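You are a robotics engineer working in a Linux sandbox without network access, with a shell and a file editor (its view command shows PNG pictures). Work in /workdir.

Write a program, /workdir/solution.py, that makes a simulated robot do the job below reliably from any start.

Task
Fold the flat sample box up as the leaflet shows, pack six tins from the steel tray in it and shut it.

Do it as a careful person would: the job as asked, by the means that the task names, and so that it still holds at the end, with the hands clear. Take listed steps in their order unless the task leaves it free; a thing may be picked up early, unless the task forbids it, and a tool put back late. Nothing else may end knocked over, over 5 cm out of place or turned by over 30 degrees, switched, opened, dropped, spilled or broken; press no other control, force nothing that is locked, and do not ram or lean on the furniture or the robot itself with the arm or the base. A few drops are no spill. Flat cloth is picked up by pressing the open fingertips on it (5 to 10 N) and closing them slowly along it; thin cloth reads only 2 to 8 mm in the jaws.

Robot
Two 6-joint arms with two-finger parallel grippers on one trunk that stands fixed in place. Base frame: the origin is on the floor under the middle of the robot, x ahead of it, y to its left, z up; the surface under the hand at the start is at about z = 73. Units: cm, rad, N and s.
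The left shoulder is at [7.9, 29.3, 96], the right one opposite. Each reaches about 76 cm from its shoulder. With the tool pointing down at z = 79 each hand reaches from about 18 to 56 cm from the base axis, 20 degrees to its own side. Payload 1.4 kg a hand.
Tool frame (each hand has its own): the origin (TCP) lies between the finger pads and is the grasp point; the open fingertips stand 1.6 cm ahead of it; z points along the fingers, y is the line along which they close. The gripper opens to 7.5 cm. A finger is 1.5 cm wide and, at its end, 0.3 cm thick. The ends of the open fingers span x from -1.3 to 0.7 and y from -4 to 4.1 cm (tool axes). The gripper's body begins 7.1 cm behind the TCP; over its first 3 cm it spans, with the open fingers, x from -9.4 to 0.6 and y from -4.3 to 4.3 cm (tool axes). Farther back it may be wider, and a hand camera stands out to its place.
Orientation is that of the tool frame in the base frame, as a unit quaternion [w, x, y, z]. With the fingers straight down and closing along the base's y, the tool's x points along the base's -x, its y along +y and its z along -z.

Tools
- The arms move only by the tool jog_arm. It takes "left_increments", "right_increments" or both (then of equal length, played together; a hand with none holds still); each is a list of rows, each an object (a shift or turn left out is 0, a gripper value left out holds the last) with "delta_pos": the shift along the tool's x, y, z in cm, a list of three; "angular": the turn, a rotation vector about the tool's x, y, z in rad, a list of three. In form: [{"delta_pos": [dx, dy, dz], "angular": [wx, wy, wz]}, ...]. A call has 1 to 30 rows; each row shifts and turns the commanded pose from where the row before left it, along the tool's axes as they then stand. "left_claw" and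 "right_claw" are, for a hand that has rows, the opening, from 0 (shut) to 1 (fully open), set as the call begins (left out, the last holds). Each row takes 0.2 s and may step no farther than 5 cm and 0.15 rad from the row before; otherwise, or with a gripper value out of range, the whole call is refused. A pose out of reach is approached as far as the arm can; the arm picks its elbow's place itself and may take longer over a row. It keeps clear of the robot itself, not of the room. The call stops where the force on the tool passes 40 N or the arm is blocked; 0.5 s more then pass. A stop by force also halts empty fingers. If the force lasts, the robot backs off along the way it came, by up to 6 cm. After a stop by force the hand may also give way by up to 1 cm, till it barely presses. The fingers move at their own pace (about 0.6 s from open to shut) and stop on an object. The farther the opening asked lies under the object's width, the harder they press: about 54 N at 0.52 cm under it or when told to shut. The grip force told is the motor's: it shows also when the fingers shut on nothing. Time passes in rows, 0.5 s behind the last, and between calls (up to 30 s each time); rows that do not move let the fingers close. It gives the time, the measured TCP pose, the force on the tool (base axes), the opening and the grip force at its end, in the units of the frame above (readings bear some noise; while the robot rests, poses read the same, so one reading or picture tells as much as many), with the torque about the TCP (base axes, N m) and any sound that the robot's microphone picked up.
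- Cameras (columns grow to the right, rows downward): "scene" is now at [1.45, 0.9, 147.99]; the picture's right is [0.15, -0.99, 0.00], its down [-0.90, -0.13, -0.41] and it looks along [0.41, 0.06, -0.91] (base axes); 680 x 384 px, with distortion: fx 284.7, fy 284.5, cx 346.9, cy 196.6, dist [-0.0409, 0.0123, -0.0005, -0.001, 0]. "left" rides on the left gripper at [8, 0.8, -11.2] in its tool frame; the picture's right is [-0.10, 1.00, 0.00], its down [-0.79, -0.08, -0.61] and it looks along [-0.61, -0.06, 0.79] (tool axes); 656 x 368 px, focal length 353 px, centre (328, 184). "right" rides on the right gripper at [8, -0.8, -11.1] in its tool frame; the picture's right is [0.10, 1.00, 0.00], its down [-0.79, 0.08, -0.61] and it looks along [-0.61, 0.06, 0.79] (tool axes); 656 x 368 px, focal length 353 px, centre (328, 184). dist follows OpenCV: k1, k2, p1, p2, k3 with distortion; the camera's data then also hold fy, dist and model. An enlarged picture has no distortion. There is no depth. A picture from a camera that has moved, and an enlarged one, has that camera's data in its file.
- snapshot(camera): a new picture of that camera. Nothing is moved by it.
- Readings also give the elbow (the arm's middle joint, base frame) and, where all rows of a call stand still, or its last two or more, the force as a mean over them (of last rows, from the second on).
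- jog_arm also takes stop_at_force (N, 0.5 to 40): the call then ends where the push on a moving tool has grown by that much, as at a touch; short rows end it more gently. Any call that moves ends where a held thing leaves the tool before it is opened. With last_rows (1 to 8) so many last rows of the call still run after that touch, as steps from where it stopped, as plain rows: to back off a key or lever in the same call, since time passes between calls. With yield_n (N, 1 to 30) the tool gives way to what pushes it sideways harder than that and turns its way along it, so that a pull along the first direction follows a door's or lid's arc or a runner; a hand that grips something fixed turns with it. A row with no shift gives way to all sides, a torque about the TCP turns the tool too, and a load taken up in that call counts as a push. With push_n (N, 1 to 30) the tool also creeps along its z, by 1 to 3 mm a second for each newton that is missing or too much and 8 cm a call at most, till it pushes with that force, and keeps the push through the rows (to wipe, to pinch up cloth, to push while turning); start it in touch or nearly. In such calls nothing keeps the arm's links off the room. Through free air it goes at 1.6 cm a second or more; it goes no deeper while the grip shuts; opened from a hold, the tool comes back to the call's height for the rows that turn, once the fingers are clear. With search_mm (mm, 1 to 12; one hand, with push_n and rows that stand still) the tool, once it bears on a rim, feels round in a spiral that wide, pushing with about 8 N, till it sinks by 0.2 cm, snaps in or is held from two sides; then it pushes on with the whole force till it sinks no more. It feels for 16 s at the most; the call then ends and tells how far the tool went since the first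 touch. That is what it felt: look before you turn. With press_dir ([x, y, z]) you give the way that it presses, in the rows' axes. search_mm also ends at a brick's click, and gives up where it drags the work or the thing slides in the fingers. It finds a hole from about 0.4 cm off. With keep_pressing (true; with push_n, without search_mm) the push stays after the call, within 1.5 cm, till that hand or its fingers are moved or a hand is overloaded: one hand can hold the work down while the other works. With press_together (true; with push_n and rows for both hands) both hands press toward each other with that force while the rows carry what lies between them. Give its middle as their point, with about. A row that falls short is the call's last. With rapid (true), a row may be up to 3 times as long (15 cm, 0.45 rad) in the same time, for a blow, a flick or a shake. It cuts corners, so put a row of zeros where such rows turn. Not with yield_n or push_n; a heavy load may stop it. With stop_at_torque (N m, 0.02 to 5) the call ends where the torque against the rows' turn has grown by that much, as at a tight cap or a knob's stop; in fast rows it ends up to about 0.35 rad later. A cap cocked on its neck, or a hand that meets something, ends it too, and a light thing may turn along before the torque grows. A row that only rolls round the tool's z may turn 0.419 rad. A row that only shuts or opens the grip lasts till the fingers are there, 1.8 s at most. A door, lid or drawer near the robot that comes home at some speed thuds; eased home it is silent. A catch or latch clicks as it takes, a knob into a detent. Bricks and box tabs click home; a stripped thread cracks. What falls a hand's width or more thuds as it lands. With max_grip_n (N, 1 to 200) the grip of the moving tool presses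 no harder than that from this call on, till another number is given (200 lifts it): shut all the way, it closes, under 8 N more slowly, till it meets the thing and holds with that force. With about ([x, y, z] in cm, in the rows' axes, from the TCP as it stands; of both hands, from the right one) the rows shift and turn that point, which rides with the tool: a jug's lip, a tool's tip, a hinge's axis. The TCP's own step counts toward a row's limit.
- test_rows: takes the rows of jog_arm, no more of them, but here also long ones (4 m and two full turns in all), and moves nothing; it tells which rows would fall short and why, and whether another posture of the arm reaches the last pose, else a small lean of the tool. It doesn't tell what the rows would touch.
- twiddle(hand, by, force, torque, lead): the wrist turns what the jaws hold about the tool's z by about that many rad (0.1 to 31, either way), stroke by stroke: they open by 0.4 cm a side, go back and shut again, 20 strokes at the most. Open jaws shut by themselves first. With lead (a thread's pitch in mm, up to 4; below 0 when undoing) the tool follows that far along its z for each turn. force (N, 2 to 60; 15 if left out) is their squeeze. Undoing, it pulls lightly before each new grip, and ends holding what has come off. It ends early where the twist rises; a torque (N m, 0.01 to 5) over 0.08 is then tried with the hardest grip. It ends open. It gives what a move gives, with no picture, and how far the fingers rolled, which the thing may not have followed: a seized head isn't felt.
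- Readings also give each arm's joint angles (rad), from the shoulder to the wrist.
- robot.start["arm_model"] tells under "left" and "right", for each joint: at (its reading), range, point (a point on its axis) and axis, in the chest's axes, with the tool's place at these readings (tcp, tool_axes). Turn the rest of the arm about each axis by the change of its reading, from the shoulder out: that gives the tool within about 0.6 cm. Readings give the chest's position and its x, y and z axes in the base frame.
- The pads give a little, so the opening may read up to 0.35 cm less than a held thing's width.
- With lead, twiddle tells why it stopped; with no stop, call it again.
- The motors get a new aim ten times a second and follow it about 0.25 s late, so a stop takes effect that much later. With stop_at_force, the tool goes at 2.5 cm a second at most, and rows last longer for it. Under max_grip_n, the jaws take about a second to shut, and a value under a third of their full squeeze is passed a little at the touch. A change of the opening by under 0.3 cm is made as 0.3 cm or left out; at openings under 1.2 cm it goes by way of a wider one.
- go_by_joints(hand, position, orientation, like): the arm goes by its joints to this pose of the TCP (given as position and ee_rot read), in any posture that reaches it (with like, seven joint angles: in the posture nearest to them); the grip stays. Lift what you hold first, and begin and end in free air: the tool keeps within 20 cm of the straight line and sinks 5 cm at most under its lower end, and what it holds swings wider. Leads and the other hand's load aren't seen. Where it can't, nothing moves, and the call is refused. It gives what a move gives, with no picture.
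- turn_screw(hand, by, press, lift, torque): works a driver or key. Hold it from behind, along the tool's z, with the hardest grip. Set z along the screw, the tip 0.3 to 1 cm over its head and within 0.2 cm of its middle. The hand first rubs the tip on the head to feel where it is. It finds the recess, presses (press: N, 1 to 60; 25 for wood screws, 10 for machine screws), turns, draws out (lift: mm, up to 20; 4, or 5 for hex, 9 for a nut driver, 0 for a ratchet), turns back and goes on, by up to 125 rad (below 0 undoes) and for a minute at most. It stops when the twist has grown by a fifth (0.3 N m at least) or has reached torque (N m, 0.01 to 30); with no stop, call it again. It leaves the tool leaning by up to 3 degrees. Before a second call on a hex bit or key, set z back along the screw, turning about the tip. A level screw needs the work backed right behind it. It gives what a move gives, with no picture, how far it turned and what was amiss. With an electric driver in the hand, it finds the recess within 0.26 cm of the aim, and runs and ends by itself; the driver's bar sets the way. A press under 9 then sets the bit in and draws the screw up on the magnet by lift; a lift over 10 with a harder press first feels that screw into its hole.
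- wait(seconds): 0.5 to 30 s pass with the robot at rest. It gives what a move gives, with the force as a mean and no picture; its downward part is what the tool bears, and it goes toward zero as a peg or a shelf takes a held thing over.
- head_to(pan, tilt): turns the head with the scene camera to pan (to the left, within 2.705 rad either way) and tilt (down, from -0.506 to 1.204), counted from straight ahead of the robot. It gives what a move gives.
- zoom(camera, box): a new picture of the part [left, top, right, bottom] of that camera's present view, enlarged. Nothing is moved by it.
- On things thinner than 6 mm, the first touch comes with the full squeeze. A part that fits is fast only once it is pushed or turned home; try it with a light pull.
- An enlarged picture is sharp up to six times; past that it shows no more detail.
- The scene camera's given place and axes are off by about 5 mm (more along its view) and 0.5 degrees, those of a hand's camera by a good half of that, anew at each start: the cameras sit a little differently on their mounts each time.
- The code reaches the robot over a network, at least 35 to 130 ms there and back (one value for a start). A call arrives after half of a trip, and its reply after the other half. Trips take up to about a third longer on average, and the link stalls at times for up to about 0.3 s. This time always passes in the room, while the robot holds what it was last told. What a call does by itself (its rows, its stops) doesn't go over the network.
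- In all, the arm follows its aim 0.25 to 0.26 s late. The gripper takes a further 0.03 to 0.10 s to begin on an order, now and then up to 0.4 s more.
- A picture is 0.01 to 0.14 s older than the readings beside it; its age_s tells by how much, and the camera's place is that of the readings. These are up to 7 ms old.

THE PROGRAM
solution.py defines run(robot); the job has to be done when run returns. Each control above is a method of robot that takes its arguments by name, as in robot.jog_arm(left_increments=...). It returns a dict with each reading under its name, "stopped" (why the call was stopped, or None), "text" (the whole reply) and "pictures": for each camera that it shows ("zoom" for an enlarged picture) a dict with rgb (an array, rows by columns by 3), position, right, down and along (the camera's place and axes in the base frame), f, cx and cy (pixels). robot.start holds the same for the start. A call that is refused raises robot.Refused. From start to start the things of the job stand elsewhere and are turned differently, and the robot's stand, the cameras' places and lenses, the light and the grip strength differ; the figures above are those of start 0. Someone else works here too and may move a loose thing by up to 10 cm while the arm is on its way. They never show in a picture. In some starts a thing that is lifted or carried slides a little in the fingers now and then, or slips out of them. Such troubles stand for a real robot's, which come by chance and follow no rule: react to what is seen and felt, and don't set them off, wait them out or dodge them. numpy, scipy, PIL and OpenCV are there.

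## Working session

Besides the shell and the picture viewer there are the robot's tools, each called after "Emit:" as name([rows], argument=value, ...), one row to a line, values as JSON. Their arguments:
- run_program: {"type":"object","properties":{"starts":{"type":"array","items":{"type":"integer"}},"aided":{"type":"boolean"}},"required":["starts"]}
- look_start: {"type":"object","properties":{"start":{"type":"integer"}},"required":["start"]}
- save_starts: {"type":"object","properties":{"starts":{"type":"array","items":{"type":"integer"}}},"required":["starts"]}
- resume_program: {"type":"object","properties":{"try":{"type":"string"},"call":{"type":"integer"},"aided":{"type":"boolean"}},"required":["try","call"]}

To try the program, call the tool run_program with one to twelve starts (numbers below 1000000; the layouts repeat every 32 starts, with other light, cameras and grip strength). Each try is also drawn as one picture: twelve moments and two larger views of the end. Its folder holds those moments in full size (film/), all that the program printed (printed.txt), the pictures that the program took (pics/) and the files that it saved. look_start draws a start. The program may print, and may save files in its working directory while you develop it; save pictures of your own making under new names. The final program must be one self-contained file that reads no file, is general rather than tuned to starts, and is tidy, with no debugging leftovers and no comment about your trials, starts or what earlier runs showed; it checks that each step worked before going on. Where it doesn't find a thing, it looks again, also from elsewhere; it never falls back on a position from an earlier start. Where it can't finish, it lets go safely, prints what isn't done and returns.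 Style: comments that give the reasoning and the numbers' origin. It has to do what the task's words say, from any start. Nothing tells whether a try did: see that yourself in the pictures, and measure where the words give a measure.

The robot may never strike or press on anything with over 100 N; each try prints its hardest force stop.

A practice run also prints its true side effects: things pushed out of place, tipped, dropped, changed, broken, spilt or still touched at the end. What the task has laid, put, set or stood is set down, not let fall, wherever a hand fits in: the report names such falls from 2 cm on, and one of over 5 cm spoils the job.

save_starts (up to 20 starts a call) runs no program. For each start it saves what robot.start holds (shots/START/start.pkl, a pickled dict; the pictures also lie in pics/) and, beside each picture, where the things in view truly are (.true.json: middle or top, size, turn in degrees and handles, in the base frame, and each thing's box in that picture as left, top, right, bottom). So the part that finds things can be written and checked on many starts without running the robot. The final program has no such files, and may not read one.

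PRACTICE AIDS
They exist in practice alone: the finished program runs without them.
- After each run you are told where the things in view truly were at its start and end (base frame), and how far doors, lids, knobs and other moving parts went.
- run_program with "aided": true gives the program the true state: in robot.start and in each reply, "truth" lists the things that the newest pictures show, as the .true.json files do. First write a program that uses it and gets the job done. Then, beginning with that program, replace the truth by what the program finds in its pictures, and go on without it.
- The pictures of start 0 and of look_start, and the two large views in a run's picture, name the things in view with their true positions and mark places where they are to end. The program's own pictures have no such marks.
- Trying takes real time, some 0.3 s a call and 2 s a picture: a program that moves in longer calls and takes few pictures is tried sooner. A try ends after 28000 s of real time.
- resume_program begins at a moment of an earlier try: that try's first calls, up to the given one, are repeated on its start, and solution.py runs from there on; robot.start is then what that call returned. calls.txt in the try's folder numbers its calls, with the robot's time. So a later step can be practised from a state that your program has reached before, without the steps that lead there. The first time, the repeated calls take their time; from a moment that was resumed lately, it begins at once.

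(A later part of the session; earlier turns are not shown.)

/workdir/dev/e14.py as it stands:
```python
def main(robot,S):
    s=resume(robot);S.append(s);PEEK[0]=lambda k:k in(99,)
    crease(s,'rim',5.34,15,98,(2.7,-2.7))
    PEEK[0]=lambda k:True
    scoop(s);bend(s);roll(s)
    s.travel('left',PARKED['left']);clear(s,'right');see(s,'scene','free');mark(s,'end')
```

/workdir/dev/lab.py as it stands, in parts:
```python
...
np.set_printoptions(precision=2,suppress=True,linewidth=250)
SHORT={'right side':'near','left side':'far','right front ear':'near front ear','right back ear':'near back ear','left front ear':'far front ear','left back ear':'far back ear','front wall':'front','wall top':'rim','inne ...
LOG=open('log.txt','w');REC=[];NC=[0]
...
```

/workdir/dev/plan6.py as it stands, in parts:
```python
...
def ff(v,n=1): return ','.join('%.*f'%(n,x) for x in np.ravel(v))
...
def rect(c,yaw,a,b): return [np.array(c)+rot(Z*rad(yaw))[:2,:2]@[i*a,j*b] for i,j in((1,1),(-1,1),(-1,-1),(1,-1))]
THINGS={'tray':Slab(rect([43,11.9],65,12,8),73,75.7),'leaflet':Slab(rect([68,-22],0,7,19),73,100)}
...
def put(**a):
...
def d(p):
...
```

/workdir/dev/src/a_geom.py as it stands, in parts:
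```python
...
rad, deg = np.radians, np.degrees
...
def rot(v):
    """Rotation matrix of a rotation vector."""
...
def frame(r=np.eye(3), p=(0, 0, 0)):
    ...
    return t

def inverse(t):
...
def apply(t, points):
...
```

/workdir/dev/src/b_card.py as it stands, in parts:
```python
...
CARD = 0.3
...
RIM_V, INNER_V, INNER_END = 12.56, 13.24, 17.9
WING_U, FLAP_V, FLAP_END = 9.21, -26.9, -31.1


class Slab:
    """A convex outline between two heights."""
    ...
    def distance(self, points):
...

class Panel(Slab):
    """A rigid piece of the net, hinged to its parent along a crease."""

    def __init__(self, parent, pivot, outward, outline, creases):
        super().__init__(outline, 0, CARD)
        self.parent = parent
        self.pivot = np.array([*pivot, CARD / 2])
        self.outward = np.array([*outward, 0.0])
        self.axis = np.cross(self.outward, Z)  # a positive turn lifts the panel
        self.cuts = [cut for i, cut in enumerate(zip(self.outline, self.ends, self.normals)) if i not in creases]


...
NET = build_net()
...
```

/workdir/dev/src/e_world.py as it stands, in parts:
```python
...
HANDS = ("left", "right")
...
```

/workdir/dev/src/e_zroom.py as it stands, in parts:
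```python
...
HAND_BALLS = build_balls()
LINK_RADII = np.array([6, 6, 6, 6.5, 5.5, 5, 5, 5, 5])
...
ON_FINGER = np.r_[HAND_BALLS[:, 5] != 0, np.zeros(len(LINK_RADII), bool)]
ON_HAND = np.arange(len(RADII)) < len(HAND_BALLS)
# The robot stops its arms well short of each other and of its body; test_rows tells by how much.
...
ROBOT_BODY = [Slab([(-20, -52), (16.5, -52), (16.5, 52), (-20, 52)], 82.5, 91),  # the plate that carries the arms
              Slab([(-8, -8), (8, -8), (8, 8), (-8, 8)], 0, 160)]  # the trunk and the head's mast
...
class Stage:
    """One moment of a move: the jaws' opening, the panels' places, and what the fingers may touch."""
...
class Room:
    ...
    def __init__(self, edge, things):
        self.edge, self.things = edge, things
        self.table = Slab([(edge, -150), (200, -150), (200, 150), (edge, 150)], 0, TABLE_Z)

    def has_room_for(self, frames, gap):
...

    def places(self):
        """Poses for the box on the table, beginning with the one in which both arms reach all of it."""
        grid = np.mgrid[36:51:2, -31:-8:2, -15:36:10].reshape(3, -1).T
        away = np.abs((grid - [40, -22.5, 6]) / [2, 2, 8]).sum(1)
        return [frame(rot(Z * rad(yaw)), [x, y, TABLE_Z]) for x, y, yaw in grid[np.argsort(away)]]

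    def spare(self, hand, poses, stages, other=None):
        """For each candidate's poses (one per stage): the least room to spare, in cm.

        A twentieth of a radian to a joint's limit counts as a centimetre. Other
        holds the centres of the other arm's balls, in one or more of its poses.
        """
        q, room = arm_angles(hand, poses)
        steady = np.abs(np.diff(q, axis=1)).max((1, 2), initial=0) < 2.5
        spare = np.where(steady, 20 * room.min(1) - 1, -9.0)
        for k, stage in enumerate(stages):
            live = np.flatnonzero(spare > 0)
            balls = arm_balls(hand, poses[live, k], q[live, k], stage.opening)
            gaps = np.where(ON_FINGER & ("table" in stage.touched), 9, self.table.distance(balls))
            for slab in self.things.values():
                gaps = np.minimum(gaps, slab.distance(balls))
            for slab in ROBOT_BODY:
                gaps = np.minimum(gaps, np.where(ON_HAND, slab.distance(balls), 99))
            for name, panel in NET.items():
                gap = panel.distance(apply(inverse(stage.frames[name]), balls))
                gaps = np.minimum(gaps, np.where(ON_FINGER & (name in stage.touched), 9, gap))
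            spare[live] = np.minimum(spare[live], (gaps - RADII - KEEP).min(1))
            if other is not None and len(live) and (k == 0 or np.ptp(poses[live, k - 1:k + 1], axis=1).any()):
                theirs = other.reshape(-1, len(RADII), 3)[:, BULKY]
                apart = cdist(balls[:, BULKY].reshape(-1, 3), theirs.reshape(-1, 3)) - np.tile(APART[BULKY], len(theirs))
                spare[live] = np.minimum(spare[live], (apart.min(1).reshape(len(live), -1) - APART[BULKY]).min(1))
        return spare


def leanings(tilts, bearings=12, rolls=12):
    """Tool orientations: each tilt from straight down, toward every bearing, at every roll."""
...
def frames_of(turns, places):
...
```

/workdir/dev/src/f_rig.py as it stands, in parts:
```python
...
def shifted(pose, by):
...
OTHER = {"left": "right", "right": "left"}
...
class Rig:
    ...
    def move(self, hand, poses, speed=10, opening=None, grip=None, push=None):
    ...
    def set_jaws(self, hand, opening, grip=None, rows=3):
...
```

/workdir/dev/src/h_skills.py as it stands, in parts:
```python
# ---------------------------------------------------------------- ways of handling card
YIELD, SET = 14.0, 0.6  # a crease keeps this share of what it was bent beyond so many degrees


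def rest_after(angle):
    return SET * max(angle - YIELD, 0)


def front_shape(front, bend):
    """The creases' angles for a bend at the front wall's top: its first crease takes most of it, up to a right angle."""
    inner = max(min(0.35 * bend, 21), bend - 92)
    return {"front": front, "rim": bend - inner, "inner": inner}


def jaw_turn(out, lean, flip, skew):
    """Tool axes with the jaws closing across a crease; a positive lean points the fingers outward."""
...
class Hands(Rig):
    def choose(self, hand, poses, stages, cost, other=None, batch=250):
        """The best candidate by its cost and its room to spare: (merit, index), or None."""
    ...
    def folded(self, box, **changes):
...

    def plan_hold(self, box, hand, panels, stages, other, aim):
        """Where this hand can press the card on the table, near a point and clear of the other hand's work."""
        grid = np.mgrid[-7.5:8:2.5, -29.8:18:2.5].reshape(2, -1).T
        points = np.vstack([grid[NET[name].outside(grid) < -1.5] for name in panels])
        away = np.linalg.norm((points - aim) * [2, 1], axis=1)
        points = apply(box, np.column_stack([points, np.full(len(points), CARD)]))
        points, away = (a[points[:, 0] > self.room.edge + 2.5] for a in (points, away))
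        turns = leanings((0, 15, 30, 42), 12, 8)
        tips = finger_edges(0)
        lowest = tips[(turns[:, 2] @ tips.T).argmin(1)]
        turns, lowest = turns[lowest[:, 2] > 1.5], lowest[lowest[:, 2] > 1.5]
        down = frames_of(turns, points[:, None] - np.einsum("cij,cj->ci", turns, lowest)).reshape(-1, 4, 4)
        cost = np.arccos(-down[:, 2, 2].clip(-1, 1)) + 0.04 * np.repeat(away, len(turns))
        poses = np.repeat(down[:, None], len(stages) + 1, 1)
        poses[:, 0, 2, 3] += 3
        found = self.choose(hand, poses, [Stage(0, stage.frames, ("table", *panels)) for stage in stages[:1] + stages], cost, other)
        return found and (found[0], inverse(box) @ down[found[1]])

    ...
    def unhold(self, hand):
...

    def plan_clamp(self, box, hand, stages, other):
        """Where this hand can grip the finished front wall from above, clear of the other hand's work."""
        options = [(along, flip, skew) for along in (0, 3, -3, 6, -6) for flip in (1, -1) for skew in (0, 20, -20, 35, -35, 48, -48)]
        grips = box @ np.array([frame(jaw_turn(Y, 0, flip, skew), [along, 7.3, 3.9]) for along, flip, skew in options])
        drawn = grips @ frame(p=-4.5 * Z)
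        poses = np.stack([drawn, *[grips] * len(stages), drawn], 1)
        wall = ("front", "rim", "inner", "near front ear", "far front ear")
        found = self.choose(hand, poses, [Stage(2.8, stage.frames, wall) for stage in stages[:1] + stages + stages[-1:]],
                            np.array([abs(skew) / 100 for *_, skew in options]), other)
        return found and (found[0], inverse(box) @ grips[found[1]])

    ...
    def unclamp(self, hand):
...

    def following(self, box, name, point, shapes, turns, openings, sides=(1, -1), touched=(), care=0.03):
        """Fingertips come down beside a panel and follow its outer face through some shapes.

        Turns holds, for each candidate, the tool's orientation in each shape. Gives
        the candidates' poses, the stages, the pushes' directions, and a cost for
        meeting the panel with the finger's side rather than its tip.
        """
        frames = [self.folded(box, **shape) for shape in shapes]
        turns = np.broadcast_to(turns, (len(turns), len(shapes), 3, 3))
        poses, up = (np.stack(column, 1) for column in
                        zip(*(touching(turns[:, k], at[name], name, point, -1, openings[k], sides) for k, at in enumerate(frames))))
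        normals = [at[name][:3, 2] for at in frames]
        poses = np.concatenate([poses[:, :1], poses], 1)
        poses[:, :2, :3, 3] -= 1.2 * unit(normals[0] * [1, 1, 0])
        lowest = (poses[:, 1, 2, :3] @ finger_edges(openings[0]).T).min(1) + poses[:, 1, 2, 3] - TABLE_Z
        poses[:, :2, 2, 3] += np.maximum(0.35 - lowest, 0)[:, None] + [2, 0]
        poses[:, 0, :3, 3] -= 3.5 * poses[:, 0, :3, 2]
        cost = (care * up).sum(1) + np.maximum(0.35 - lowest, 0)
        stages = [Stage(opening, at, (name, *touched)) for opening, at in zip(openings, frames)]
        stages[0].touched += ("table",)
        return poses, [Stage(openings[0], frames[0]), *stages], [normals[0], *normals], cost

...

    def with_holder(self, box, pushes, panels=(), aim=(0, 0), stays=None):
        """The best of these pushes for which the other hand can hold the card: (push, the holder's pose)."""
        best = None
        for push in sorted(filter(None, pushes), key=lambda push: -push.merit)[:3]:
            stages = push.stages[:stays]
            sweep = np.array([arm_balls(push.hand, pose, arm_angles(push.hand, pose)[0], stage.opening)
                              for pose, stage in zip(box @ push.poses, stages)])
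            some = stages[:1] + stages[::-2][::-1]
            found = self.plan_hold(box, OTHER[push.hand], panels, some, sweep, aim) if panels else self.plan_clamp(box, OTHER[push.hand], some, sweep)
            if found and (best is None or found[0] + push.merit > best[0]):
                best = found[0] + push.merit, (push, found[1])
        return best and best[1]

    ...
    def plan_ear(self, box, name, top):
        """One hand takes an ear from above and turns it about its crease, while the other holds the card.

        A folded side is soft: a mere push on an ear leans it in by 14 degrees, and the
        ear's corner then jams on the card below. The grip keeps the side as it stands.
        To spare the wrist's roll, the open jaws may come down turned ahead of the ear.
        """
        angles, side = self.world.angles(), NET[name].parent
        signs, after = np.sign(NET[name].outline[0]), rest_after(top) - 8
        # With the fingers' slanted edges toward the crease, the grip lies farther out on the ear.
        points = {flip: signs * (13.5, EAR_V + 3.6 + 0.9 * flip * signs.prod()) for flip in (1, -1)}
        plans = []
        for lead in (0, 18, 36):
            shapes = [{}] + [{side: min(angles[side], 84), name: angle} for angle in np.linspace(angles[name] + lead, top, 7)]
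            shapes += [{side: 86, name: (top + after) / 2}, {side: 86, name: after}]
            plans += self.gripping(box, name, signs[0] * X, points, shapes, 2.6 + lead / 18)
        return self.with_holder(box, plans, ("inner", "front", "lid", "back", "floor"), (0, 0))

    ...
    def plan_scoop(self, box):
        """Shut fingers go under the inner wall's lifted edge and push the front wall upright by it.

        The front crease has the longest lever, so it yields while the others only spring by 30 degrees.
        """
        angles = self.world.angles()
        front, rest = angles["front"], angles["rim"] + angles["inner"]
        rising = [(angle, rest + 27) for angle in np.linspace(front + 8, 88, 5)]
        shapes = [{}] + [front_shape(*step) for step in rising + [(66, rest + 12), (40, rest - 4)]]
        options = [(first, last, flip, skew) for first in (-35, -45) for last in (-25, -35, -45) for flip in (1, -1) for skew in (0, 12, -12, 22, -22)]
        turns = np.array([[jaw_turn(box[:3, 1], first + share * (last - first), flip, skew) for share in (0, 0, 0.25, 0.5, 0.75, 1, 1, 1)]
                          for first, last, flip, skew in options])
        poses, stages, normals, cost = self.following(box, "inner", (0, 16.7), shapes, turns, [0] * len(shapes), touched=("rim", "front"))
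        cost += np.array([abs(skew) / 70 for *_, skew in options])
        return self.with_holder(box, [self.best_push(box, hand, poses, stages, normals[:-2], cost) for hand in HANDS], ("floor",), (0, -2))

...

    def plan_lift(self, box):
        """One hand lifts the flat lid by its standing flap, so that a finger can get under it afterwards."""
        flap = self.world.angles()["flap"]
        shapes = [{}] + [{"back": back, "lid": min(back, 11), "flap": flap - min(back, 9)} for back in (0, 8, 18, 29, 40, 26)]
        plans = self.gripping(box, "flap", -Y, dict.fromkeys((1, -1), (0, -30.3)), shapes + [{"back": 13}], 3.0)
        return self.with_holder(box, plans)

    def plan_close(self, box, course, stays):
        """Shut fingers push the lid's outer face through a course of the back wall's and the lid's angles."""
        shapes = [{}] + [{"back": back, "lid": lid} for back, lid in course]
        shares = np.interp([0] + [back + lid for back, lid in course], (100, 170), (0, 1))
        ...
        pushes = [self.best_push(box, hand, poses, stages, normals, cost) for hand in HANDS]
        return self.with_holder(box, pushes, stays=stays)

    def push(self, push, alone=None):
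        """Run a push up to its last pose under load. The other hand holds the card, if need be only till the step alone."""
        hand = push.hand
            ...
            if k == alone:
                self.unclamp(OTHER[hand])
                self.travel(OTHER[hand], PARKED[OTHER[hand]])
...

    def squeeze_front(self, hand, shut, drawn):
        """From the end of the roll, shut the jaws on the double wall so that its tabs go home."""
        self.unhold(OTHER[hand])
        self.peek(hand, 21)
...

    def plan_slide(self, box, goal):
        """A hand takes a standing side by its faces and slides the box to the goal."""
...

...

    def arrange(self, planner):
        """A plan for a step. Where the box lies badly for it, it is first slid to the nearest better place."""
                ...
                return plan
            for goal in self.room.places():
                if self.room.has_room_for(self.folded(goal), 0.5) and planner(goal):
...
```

View /tmp/m.png

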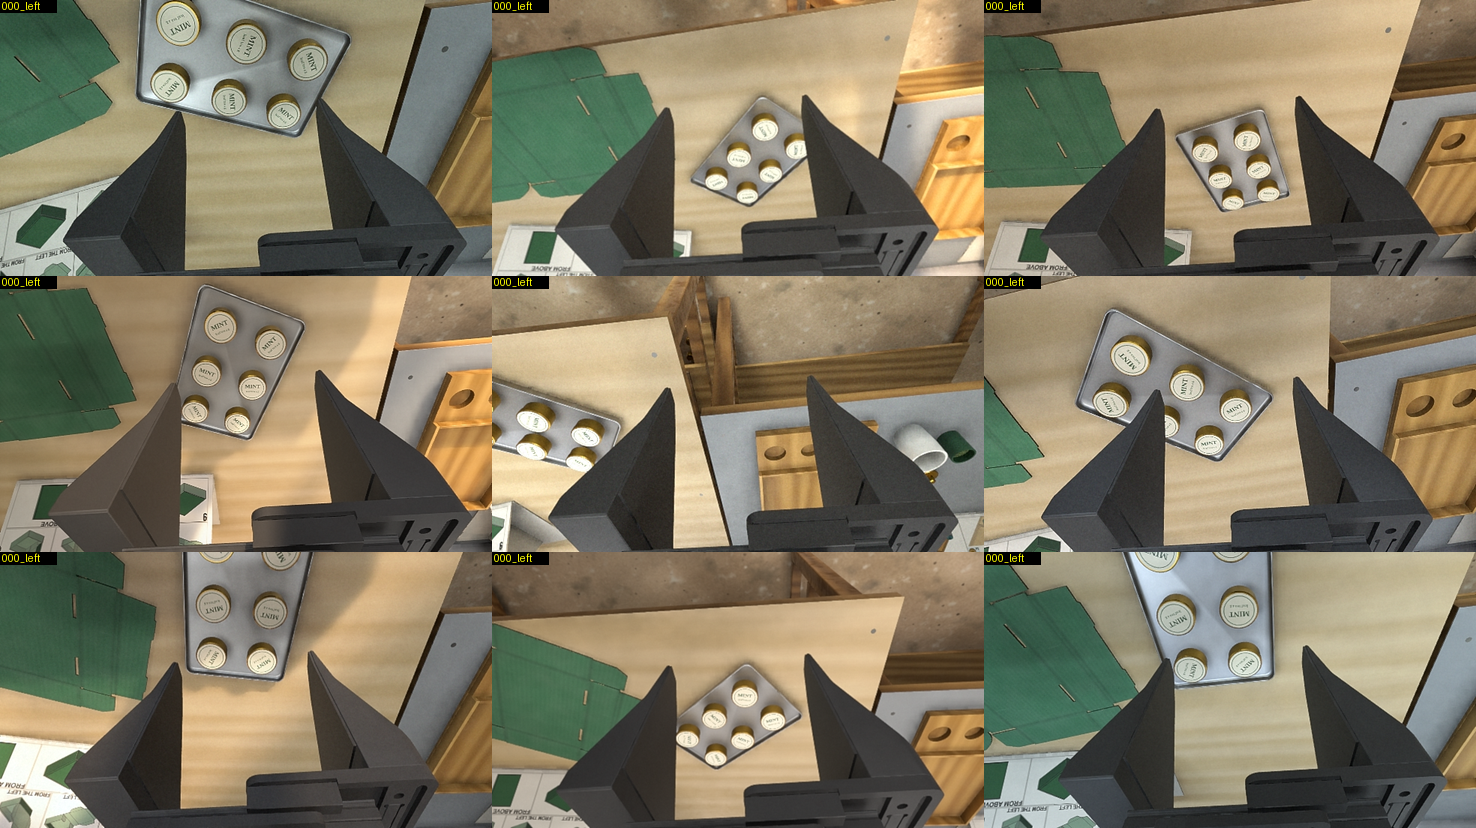

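```bash
cd /workdir; python3 - <<'EOF'
p='/workdir/dev/src/h_skills.py';s=open(p).read()
a=s.index('    def plan_clamp(');b=s.index('    def following(')
s=s[:a]+s[b:]
a=s.index('    def plan_hold(');b=s.index('        turns = leanings((0, 15, 30, 42), 12, 8)')
s=s[:a]+'''    def plan_hold(self, box, hand, points, stages, other):
        """At which of these points (box frame) this hand can press, near the floor's middle and clear of the other hand's work."""
        away = np.linalg.norm(points[:, :2] * [2, 1], axis=1)
        points = apply(box, points)
        points, away = (a[points[:, 0] > self.room.edge + 2.5] for a in (points, away))
'''+s[b:]
s=s.replace('''[Stage(0, stage.frames, ("table", *panels)) for stage in stages[:1] + stages]''','''[Stage(0, stage.frames, ("table", "tins", *FLAT)) for stage in stages[:1] + stages]''')
s=s.replace('''        found = self.choose(hand, poses, [Stage(0, stage.frames, ("table", "tins", *FLAT)) for stage in stages[:1] + stages], cost, other)''',
'''        lying = [name for name in NET if all(stage.frames[name][2, 2] > 0.999 for stage in stages)]
        found = self.choose(hand, poses, [Stage(0, stage.frames, ("table", "tin", *lying)) for stage in stages[:1] + stages], cost, other)''')
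s=s.replace('def with_holder(self, box, pushes, panels=(), aim=(0, 0), stays=None):','def with_holder(self, box, pushes, points, stays=None):')
s=s.replace('''self.plan_hold(box, OTHER[push.hand], panels, some, sweep, aim) if panels else self.plan_clamp(box, OTHER[push.hand], some, sweep)''','''self.plan_hold(box, OTHER[push.hand], points, some, sweep)''')
s=s.replace('''("inner", "front", "lid", "back", "floor"), (0, 0))''','''points_on("inner", "front", "lid", "back", "floor"))''').replace('''("floor",), (0, -2))''','''points_on("floor"))''')
s=s.replace('def plan_lift(self, box):','def plan_lift(self, box, tins):').replace('return self.with_holder(box, plans)','return self.with_holder(box, plans, tins)')
s=s.replace('def plan_close(self, box, course, stays):','def plan_close(self, box, tins, course, stays):').replace('self.with_holder(box, pushes, stays=stays)','self.with_holder(box, pushes, tins, stays)')
s=s.replace('self.unclamp(OTHER[hand])','self.unhold(OTHER[hand])')
s=s.replace('''def front_shape(''','''def points_on(*panels):
    """Places for a fingertip on flat panels, 1.5 cm or more from their edges."""
    grid = np.mgrid[-7.5:8:2.5, -29.8:18:2.5].reshape(2, -1).T
    points = np.vstack([grid[NET[name].outside(grid) < -1.5] for name in panels])
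    return np.column_stack([points, np.full(len(points), CARD)])


def front_shape(''',1)
s=s.replace('''    def plan_slide(self, box, goal):''','''    def plan_tin(self, box, tin, spot):
        """A hand takes a tin by its sides and sets it on a spot of the floor: (hand, pick, place), tilted alike at both."""
        frames, best = self.folded(box), None
        yaws = np.arange(0, 360, 10)
        for hand in HANDS:
            for tilt in (0, 15, -15, 30, -30, 42, -42):
                turns = np.array([jaw_turn(rot(Z * rad(yaw)) @ X, 0, 1, tilt) for yaw in yaws])
                ends = []
                for middle, opening, rise in ((tin, TIN_OPEN, 3.2), (apply(box, [*spot, CARD + TIN_HEIGHT / 2]), TIN_LOOSE, 6.2)):
                    down = frames_of(turns, middle + (0.3 + abs(tilt) / 200) * Z - turns @ TIN_GRIP)
                    poses = np.stack([frame(p=height * Z) @ down for height in (rise, rise / 2, 0)], 1)
                    found = self.choose(hand, poses, [Stage(opening, frames, ("table", "floor"))] * 3, np.zeros(len(yaws)))
                    ends.append(found and (found[0], down[found[1]]))
                if all(ends) and (best is None or ends[0][0] + ends[1][0] - abs(tilt) / 80 > best[0]):
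                    best = ends[0][0] + ends[1][0] - abs(tilt) / 80, (hand, ends[0][1], inverse(box) @ ends[1][1])
        return best and best[1]

    def take_tin(self, hand, pick):
        self.move(hand, [shifted(pick, 3.2 * Z), pick], speed=7)
        self.set_jaws(hand, 0, 40, rows=4)
        self.move(hand, shifted(pick, 6.2 * Z), speed=12)

    def set_tin(self, hand, place):
        self.move(hand, [shifted(place, 6.2 * Z), shifted(place, 1.5 * Z)], speed=8)
        self.move(hand, shifted(place, -0.15 * Z), speed=5)
        self.set_jaws(hand, TIN_LOOSE, rows=2)
        self.move(hand, shifted(place, 6.2 * Z), speed=12)

    def plan_slide(self, box, goal):''')
s=s.replace('''def rest_after(''','''TIN_GRIP = np.array([-0.25, 0, 0.9])  # where a tin's axis crosses the pads
TIN_OPEN, TIN_LOOSE = 6.4, 5.2  # the opening to take a tin, and to let it go among others


def rest_after(''',1).replace('''so many degrees


TIN_GRIP''','''so many degrees
TIN_GRIP''')
open(p,'w').write(s)
p='/workdir/dev/src/e_zroom.py';s=open(p).read()
s=s.replace('''        self.edge, self.things = edge, things
''','''        self.edge, self.things = edge, things
        self.packed = []  # the middles of the tins in the box, in its frame
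''')
s=s.replace('''            for slab in ROBOT_BODY:
''','''            for middle in self.packed:
                gap = Drum(apply(stage.frames["floor"], middle)).distance(balls)
                gaps = np.minimum(gaps, np.where(AT_TIP & ("tin" in stage.touched), 9, gap))
            for slab in ROBOT_BODY:
''')
s=s.replace('''ON_HAND = ''','''AT_TIP = np.r_[HAND_BALLS[:, 2] > 0, np.zeros(len(LINK_RADII), bool)]
ON_HAND = ''',1)
s=s.replace('grid = np.mgrid[36:51:2, -31:-8:2, -15:36:10]','grid = np.mgrid[36:51:2, -31:0:2, -15:36:10]').replace('def places(self):','def places(self, best):').replace('(grid - [40, -22.5, 6])','(grid - best)')
s=s.replace('beginning with the one in which both arms reach all of it.','beginning with the best (x, y, yaw).')
open(p,'w').write(s)
p='/workdir/dev/src/b_card.py';s=open(p).read()
s=s.replace('''class Panel(Slab):''','''class Drum(Slab):
    """The body of a tin that stands upright."""

    def __init__(self, middle):
        self.middle, self.low, self.high = middle, middle[2] - TIN_HEIGHT / 2, middle[2] + TIN_HEIGHT / 2

    def outside(self, points):
        return np.linalg.norm(points[..., :2] - self.middle[:2], axis=-1) - TIN_RADIUS


class Panel(Slab):''')
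s=s.replace('''WING_U, FLAP_V, FLAP_END = 9.21, -26.9, -31.1
''','''WING_U, FLAP_V, FLAP_END = 9.21, -26.9, -31.1
TIN_RADIUS, TIN_HEIGHT = 2.3, 2.2
''')
open(p,'w').write(s)
p='/workdir/dev/src/h_skills.py';s=open(p).read()
s=s.replace('def arrange(self, planner):','def arrange(self, planner, best=(40, -22.5, 6)):').replace('self.room.places()','self.room.places(best)')
open(p,'w').write(s)
EOF
cat > dev/plan7.py <<'EOF'
from plan6 import *
put(**{'near wing':94,'far wing':94,'far':88});put(flap=98,back=0)
T=[[41.4,8.4],[51.5,12.2],[37.7,18.5],[48.3,5.3],[44.6,15.3],[34.5,11.6]]
SP=[(5.3,-3.7),(0,-3.7),(-5.3,-3.7),(5.3,1.7),(-5.3,1.7),(0,1.7)]
def tray(c,yaw):
    R=rot(Z*rad(yaw))[:2,:2];c=np.array(c);o={'tray':Slab(rect(c,yaw,12,8),73,73.4)}
    for k,(dx,dy,a,b) in enumerate(((11.8,0,.2,8),(-11.8,0,.2,8),(0,7.8,12,.2),(0,-7.8,12,.2))): o['rim%d'%k]=Slab(rect(c+R@[dx,dy],yaw,a,b),73,74.2)
    return o
for x,y,yaw in ((39,-25,3),(40,-18,3),(40,-12,0),(36,-10,-15)):
    B=frame(rot(Z*rad(yaw)),[x,y,73]);s.room.packed=[];print(x,y);put(back=0)
    for k in range(6):
        s.room.things={**tray([43,11.9],-25),'leaflet':THINGS['leaflet'],**{j:Drum(np.r_[T[j],74.5]) for j in range(k+1,6)}}
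        t=time.time();p=s.plan_tin(B,np.r_[T[k],74.5],SP[k]);print('  ',k,p and (p[0],ff(p[1][:3,2],1),ff(p[1][:3,1],1),ff(p[2][:3,2],1),ff(p[2][:3,1],1)),round(time.time()-t,1));s.room.packed.append(np.r_[SP[k],1.4])
    tops=np.array(s.room.packed)+1.1*Z
    print('  lift',d(s.plan_lift(B,tops)));put(back=15)
    for st in (7,8,9):
      p=s.plan_close(B,tops,[(30,10),(50,10),(70,10),(88,12),(90,30),(90,45),(90,60),(90,75),(90,90)],st);print('  close',st,d(p),p and ff(p[1][:3,2],1))
EOF
python3 dev/plan7.py; grep -h -A12 '"steel tray"' shots/10/pics/000_scene.true.json | tr -d ' \n' | cut -c1-600
```

```text
39 -25
   0 ('right', '0.0,0.0,-1.0', '0.9,0.3,0.0', '0.0,0.0,-1.0', '-0.9,-0.5,0.0') 0.3
   1 ('right', '0.3,0.6,-0.7', '-0.9,0.5,0.0', '0.7,0.1,-0.7', '-0.1,1.0,0.0') 0.3
   2 None 0.3
   3 ('right', '0.5,0.1,-0.9', '-0.2,1.0,0.0', '0.1,-0.5,-0.9', '1.0,0.3,0.0') 0.3
   4 ('right', '0.3,0.4,-0.9', '-0.8,0.6,0.0', '-0.1,0.5,-0.9', '-1.0,-0.3,0.0') 0.3
   5 None 0.4
  lift ('r', np.float64(0.4), '-0.0,-0.1,-1.0', '0.0,-0.4,-0.9', '-1,2,4')
  close 7 ('r', np.float64(0.2), '0.5,0.6,-0.6', '0.5,0.0,-0.9', '5,2,4') 0.3,-0.6,-0.7
  close 8 None None
  close 9 None None
40 -18
   0 ('right', '0.0,0.0,-1.0', '0.9,0.3,0.0', '0.0,0.0,-1.0', '-0.8,-0.6,0.0') 0.3
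   1 ('right', '0.3,0.6,-0.7', '-0.9,0.5,0.0', '0.7,0.1,-0.7', '-0.1,1.0,0.0') 0.3
   2 None 0.3
   3 ('right', '0.5,0.1,-0.9', '-0.2,1.0,0.0', '0.1,0.5,-0.9', '-1.0,0.2,0.0') 0.3
   4 ('left', '0.3,0.4,-0.9', '-0.8,0.6,0.0', '-0.1,-0.5,-0.9', '1.0,-0.2,0.0') 0.4
   5 None 0.4
  lift ('r', np.float64(0.5), '-0.0,-0.1,-1.0', '0.0,-0.4,-0.9', '-1,2,4')
  close 7 ('r', np.float64(0.5), '0.3,0.7,-0.7', '0.3,0.1,-1.0', '5,2,4') 0.3,-0.6,-0.7
  close 8 None None
  close 9 None None
40 -12
   0 ('right', '0.0,0.0,-1.0', '0.9,0.3,0.0', '0.0,0.0,-1.0', '-0.8,-0.6,0.0') 0.3
   1 ('left', '0.4,0.3,-0.9', '-0.6,0.8,0.0', '0.5,-0.1,-0.9', '0.2,1.0,0.0') 0.3
   2 None 0.3
   3 ('right', '0.7,0.1,-0.7', '-0.2,1.0,0.0', '0.2,0.6,-0.7', '-0.9,0.3,0.0') 0.3
   4 ('right', '0.7,-0.0,-0.7', '0.0,1.0,0.0', '-0.2,0.6,-0.7', '-0.9,-0.3,0.0') 0.4
   5 None 0.4
  lift ('r', np.float64(0.5), '0.0,-0.1,-1.0', '0.0,-0.4,-0.9', '-1,2,4')
  close 7 ('r', np.float64(0.8), '0.0,0.7,-0.7', '0.0,0.1,-1.0', '0,2,4') 0.3,-0.6,-0.7
  close 8 None None
  close 9 None None
36 -10
   0 ('right', '0.0,0.0,-1.0', '0.9,0.3,0.0', '0.0,0.0,-1.0', '-0.6,-0.8,0.0') 0.3
   1 ('left', '0.3,0.0,-1.0', '-0.2,1.0,0.0', '0.2,-0.1,-1.0', '0.3,1.0,0.0') 0.3
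   2 ('left', '0.0,0.0,-1.0', '-0.3,0.9,0.0', '0.0,0.0,-1.0', '-0.3,1.0,0.0') 0.4
   3 ('left', '0.3,0.0,-1.0', '-0.2,1.0,0.0', '0.0,-0.3,-1.0', '1.0,0.1,0.0') 0.3
   4 ('left', '0.0,0.0,-1.0', '-0.5,0.9,0.0', '0.0,0.0,-1.0', '1.0,0.3,0.0') 0.4
   5 None 0.4
  lift None
  close 7 ('r', np.float64(-0.1), '-0.3,0.7,-0.7', '-0.3,0.1,-1.0', '-0,2,4') 0.5,-0.5,-0.7
  close 8 None None
  close 9 None None
```

```bash
cd /workdir; ls; ls dev dev/src; wc -l dev/src/*.py dev/lab.py dev/e10.py dev/e14.py; cat dev/mk.sh
```

```text
dev
pics
runs
shots
solution.py
start0
dev:
an1.py
an2.py
an3.py
e1.py
e10.py
e11.py
e12.py
e13.py
e14.py
e2.py
e3.py
e4.py
e5.py
e6.py
e7.py
e8.py
e9.py
edge.py
fitc.py
fitk.py
g.sh
kin.py
l.sh
lab.py
lib0.py
lib1.py
load.py
mk.sh
mont.py
pinch.py
plan1.py
plan2.py
plan3.py
plan4.py
plan5.py
plan6.py
plan7.py
reach.py
rect.py
res.py
resume.py
selfc.py
selfc2.py
selfc3.py
src
summ.py
top.py
tops.py
why.py

dev/src:
a_geom.py
b_card.py
c_view.py
d_arm.py
e_world.py
e_zroom.py
f_rig.py
h_skills.py
   53 dev/src/a_geom.py
  113 dev/src/b_card.py
  142 dev/src/c_view.py
  101 dev/src/d_arm.py
  220 dev/src/e_world.py
  148 dev/src/e_zroom.py
  189 dev/src/f_rig.py
  477 dev/src/h_skills.py
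   71 dev/lab.py
   34 dev/e10.py
    6 dev/e14.py
 1554 total
#!/bin/bash
# experiment build: dev/mk.sh pinch e9
cd /workdir; cat dev/src/*.py dev/lab.py $(for e in "$@"; do echo dev/$e.py; done) > solution.py; python3 -c "import ast;ast.parse(open('solution.py').read())"
```

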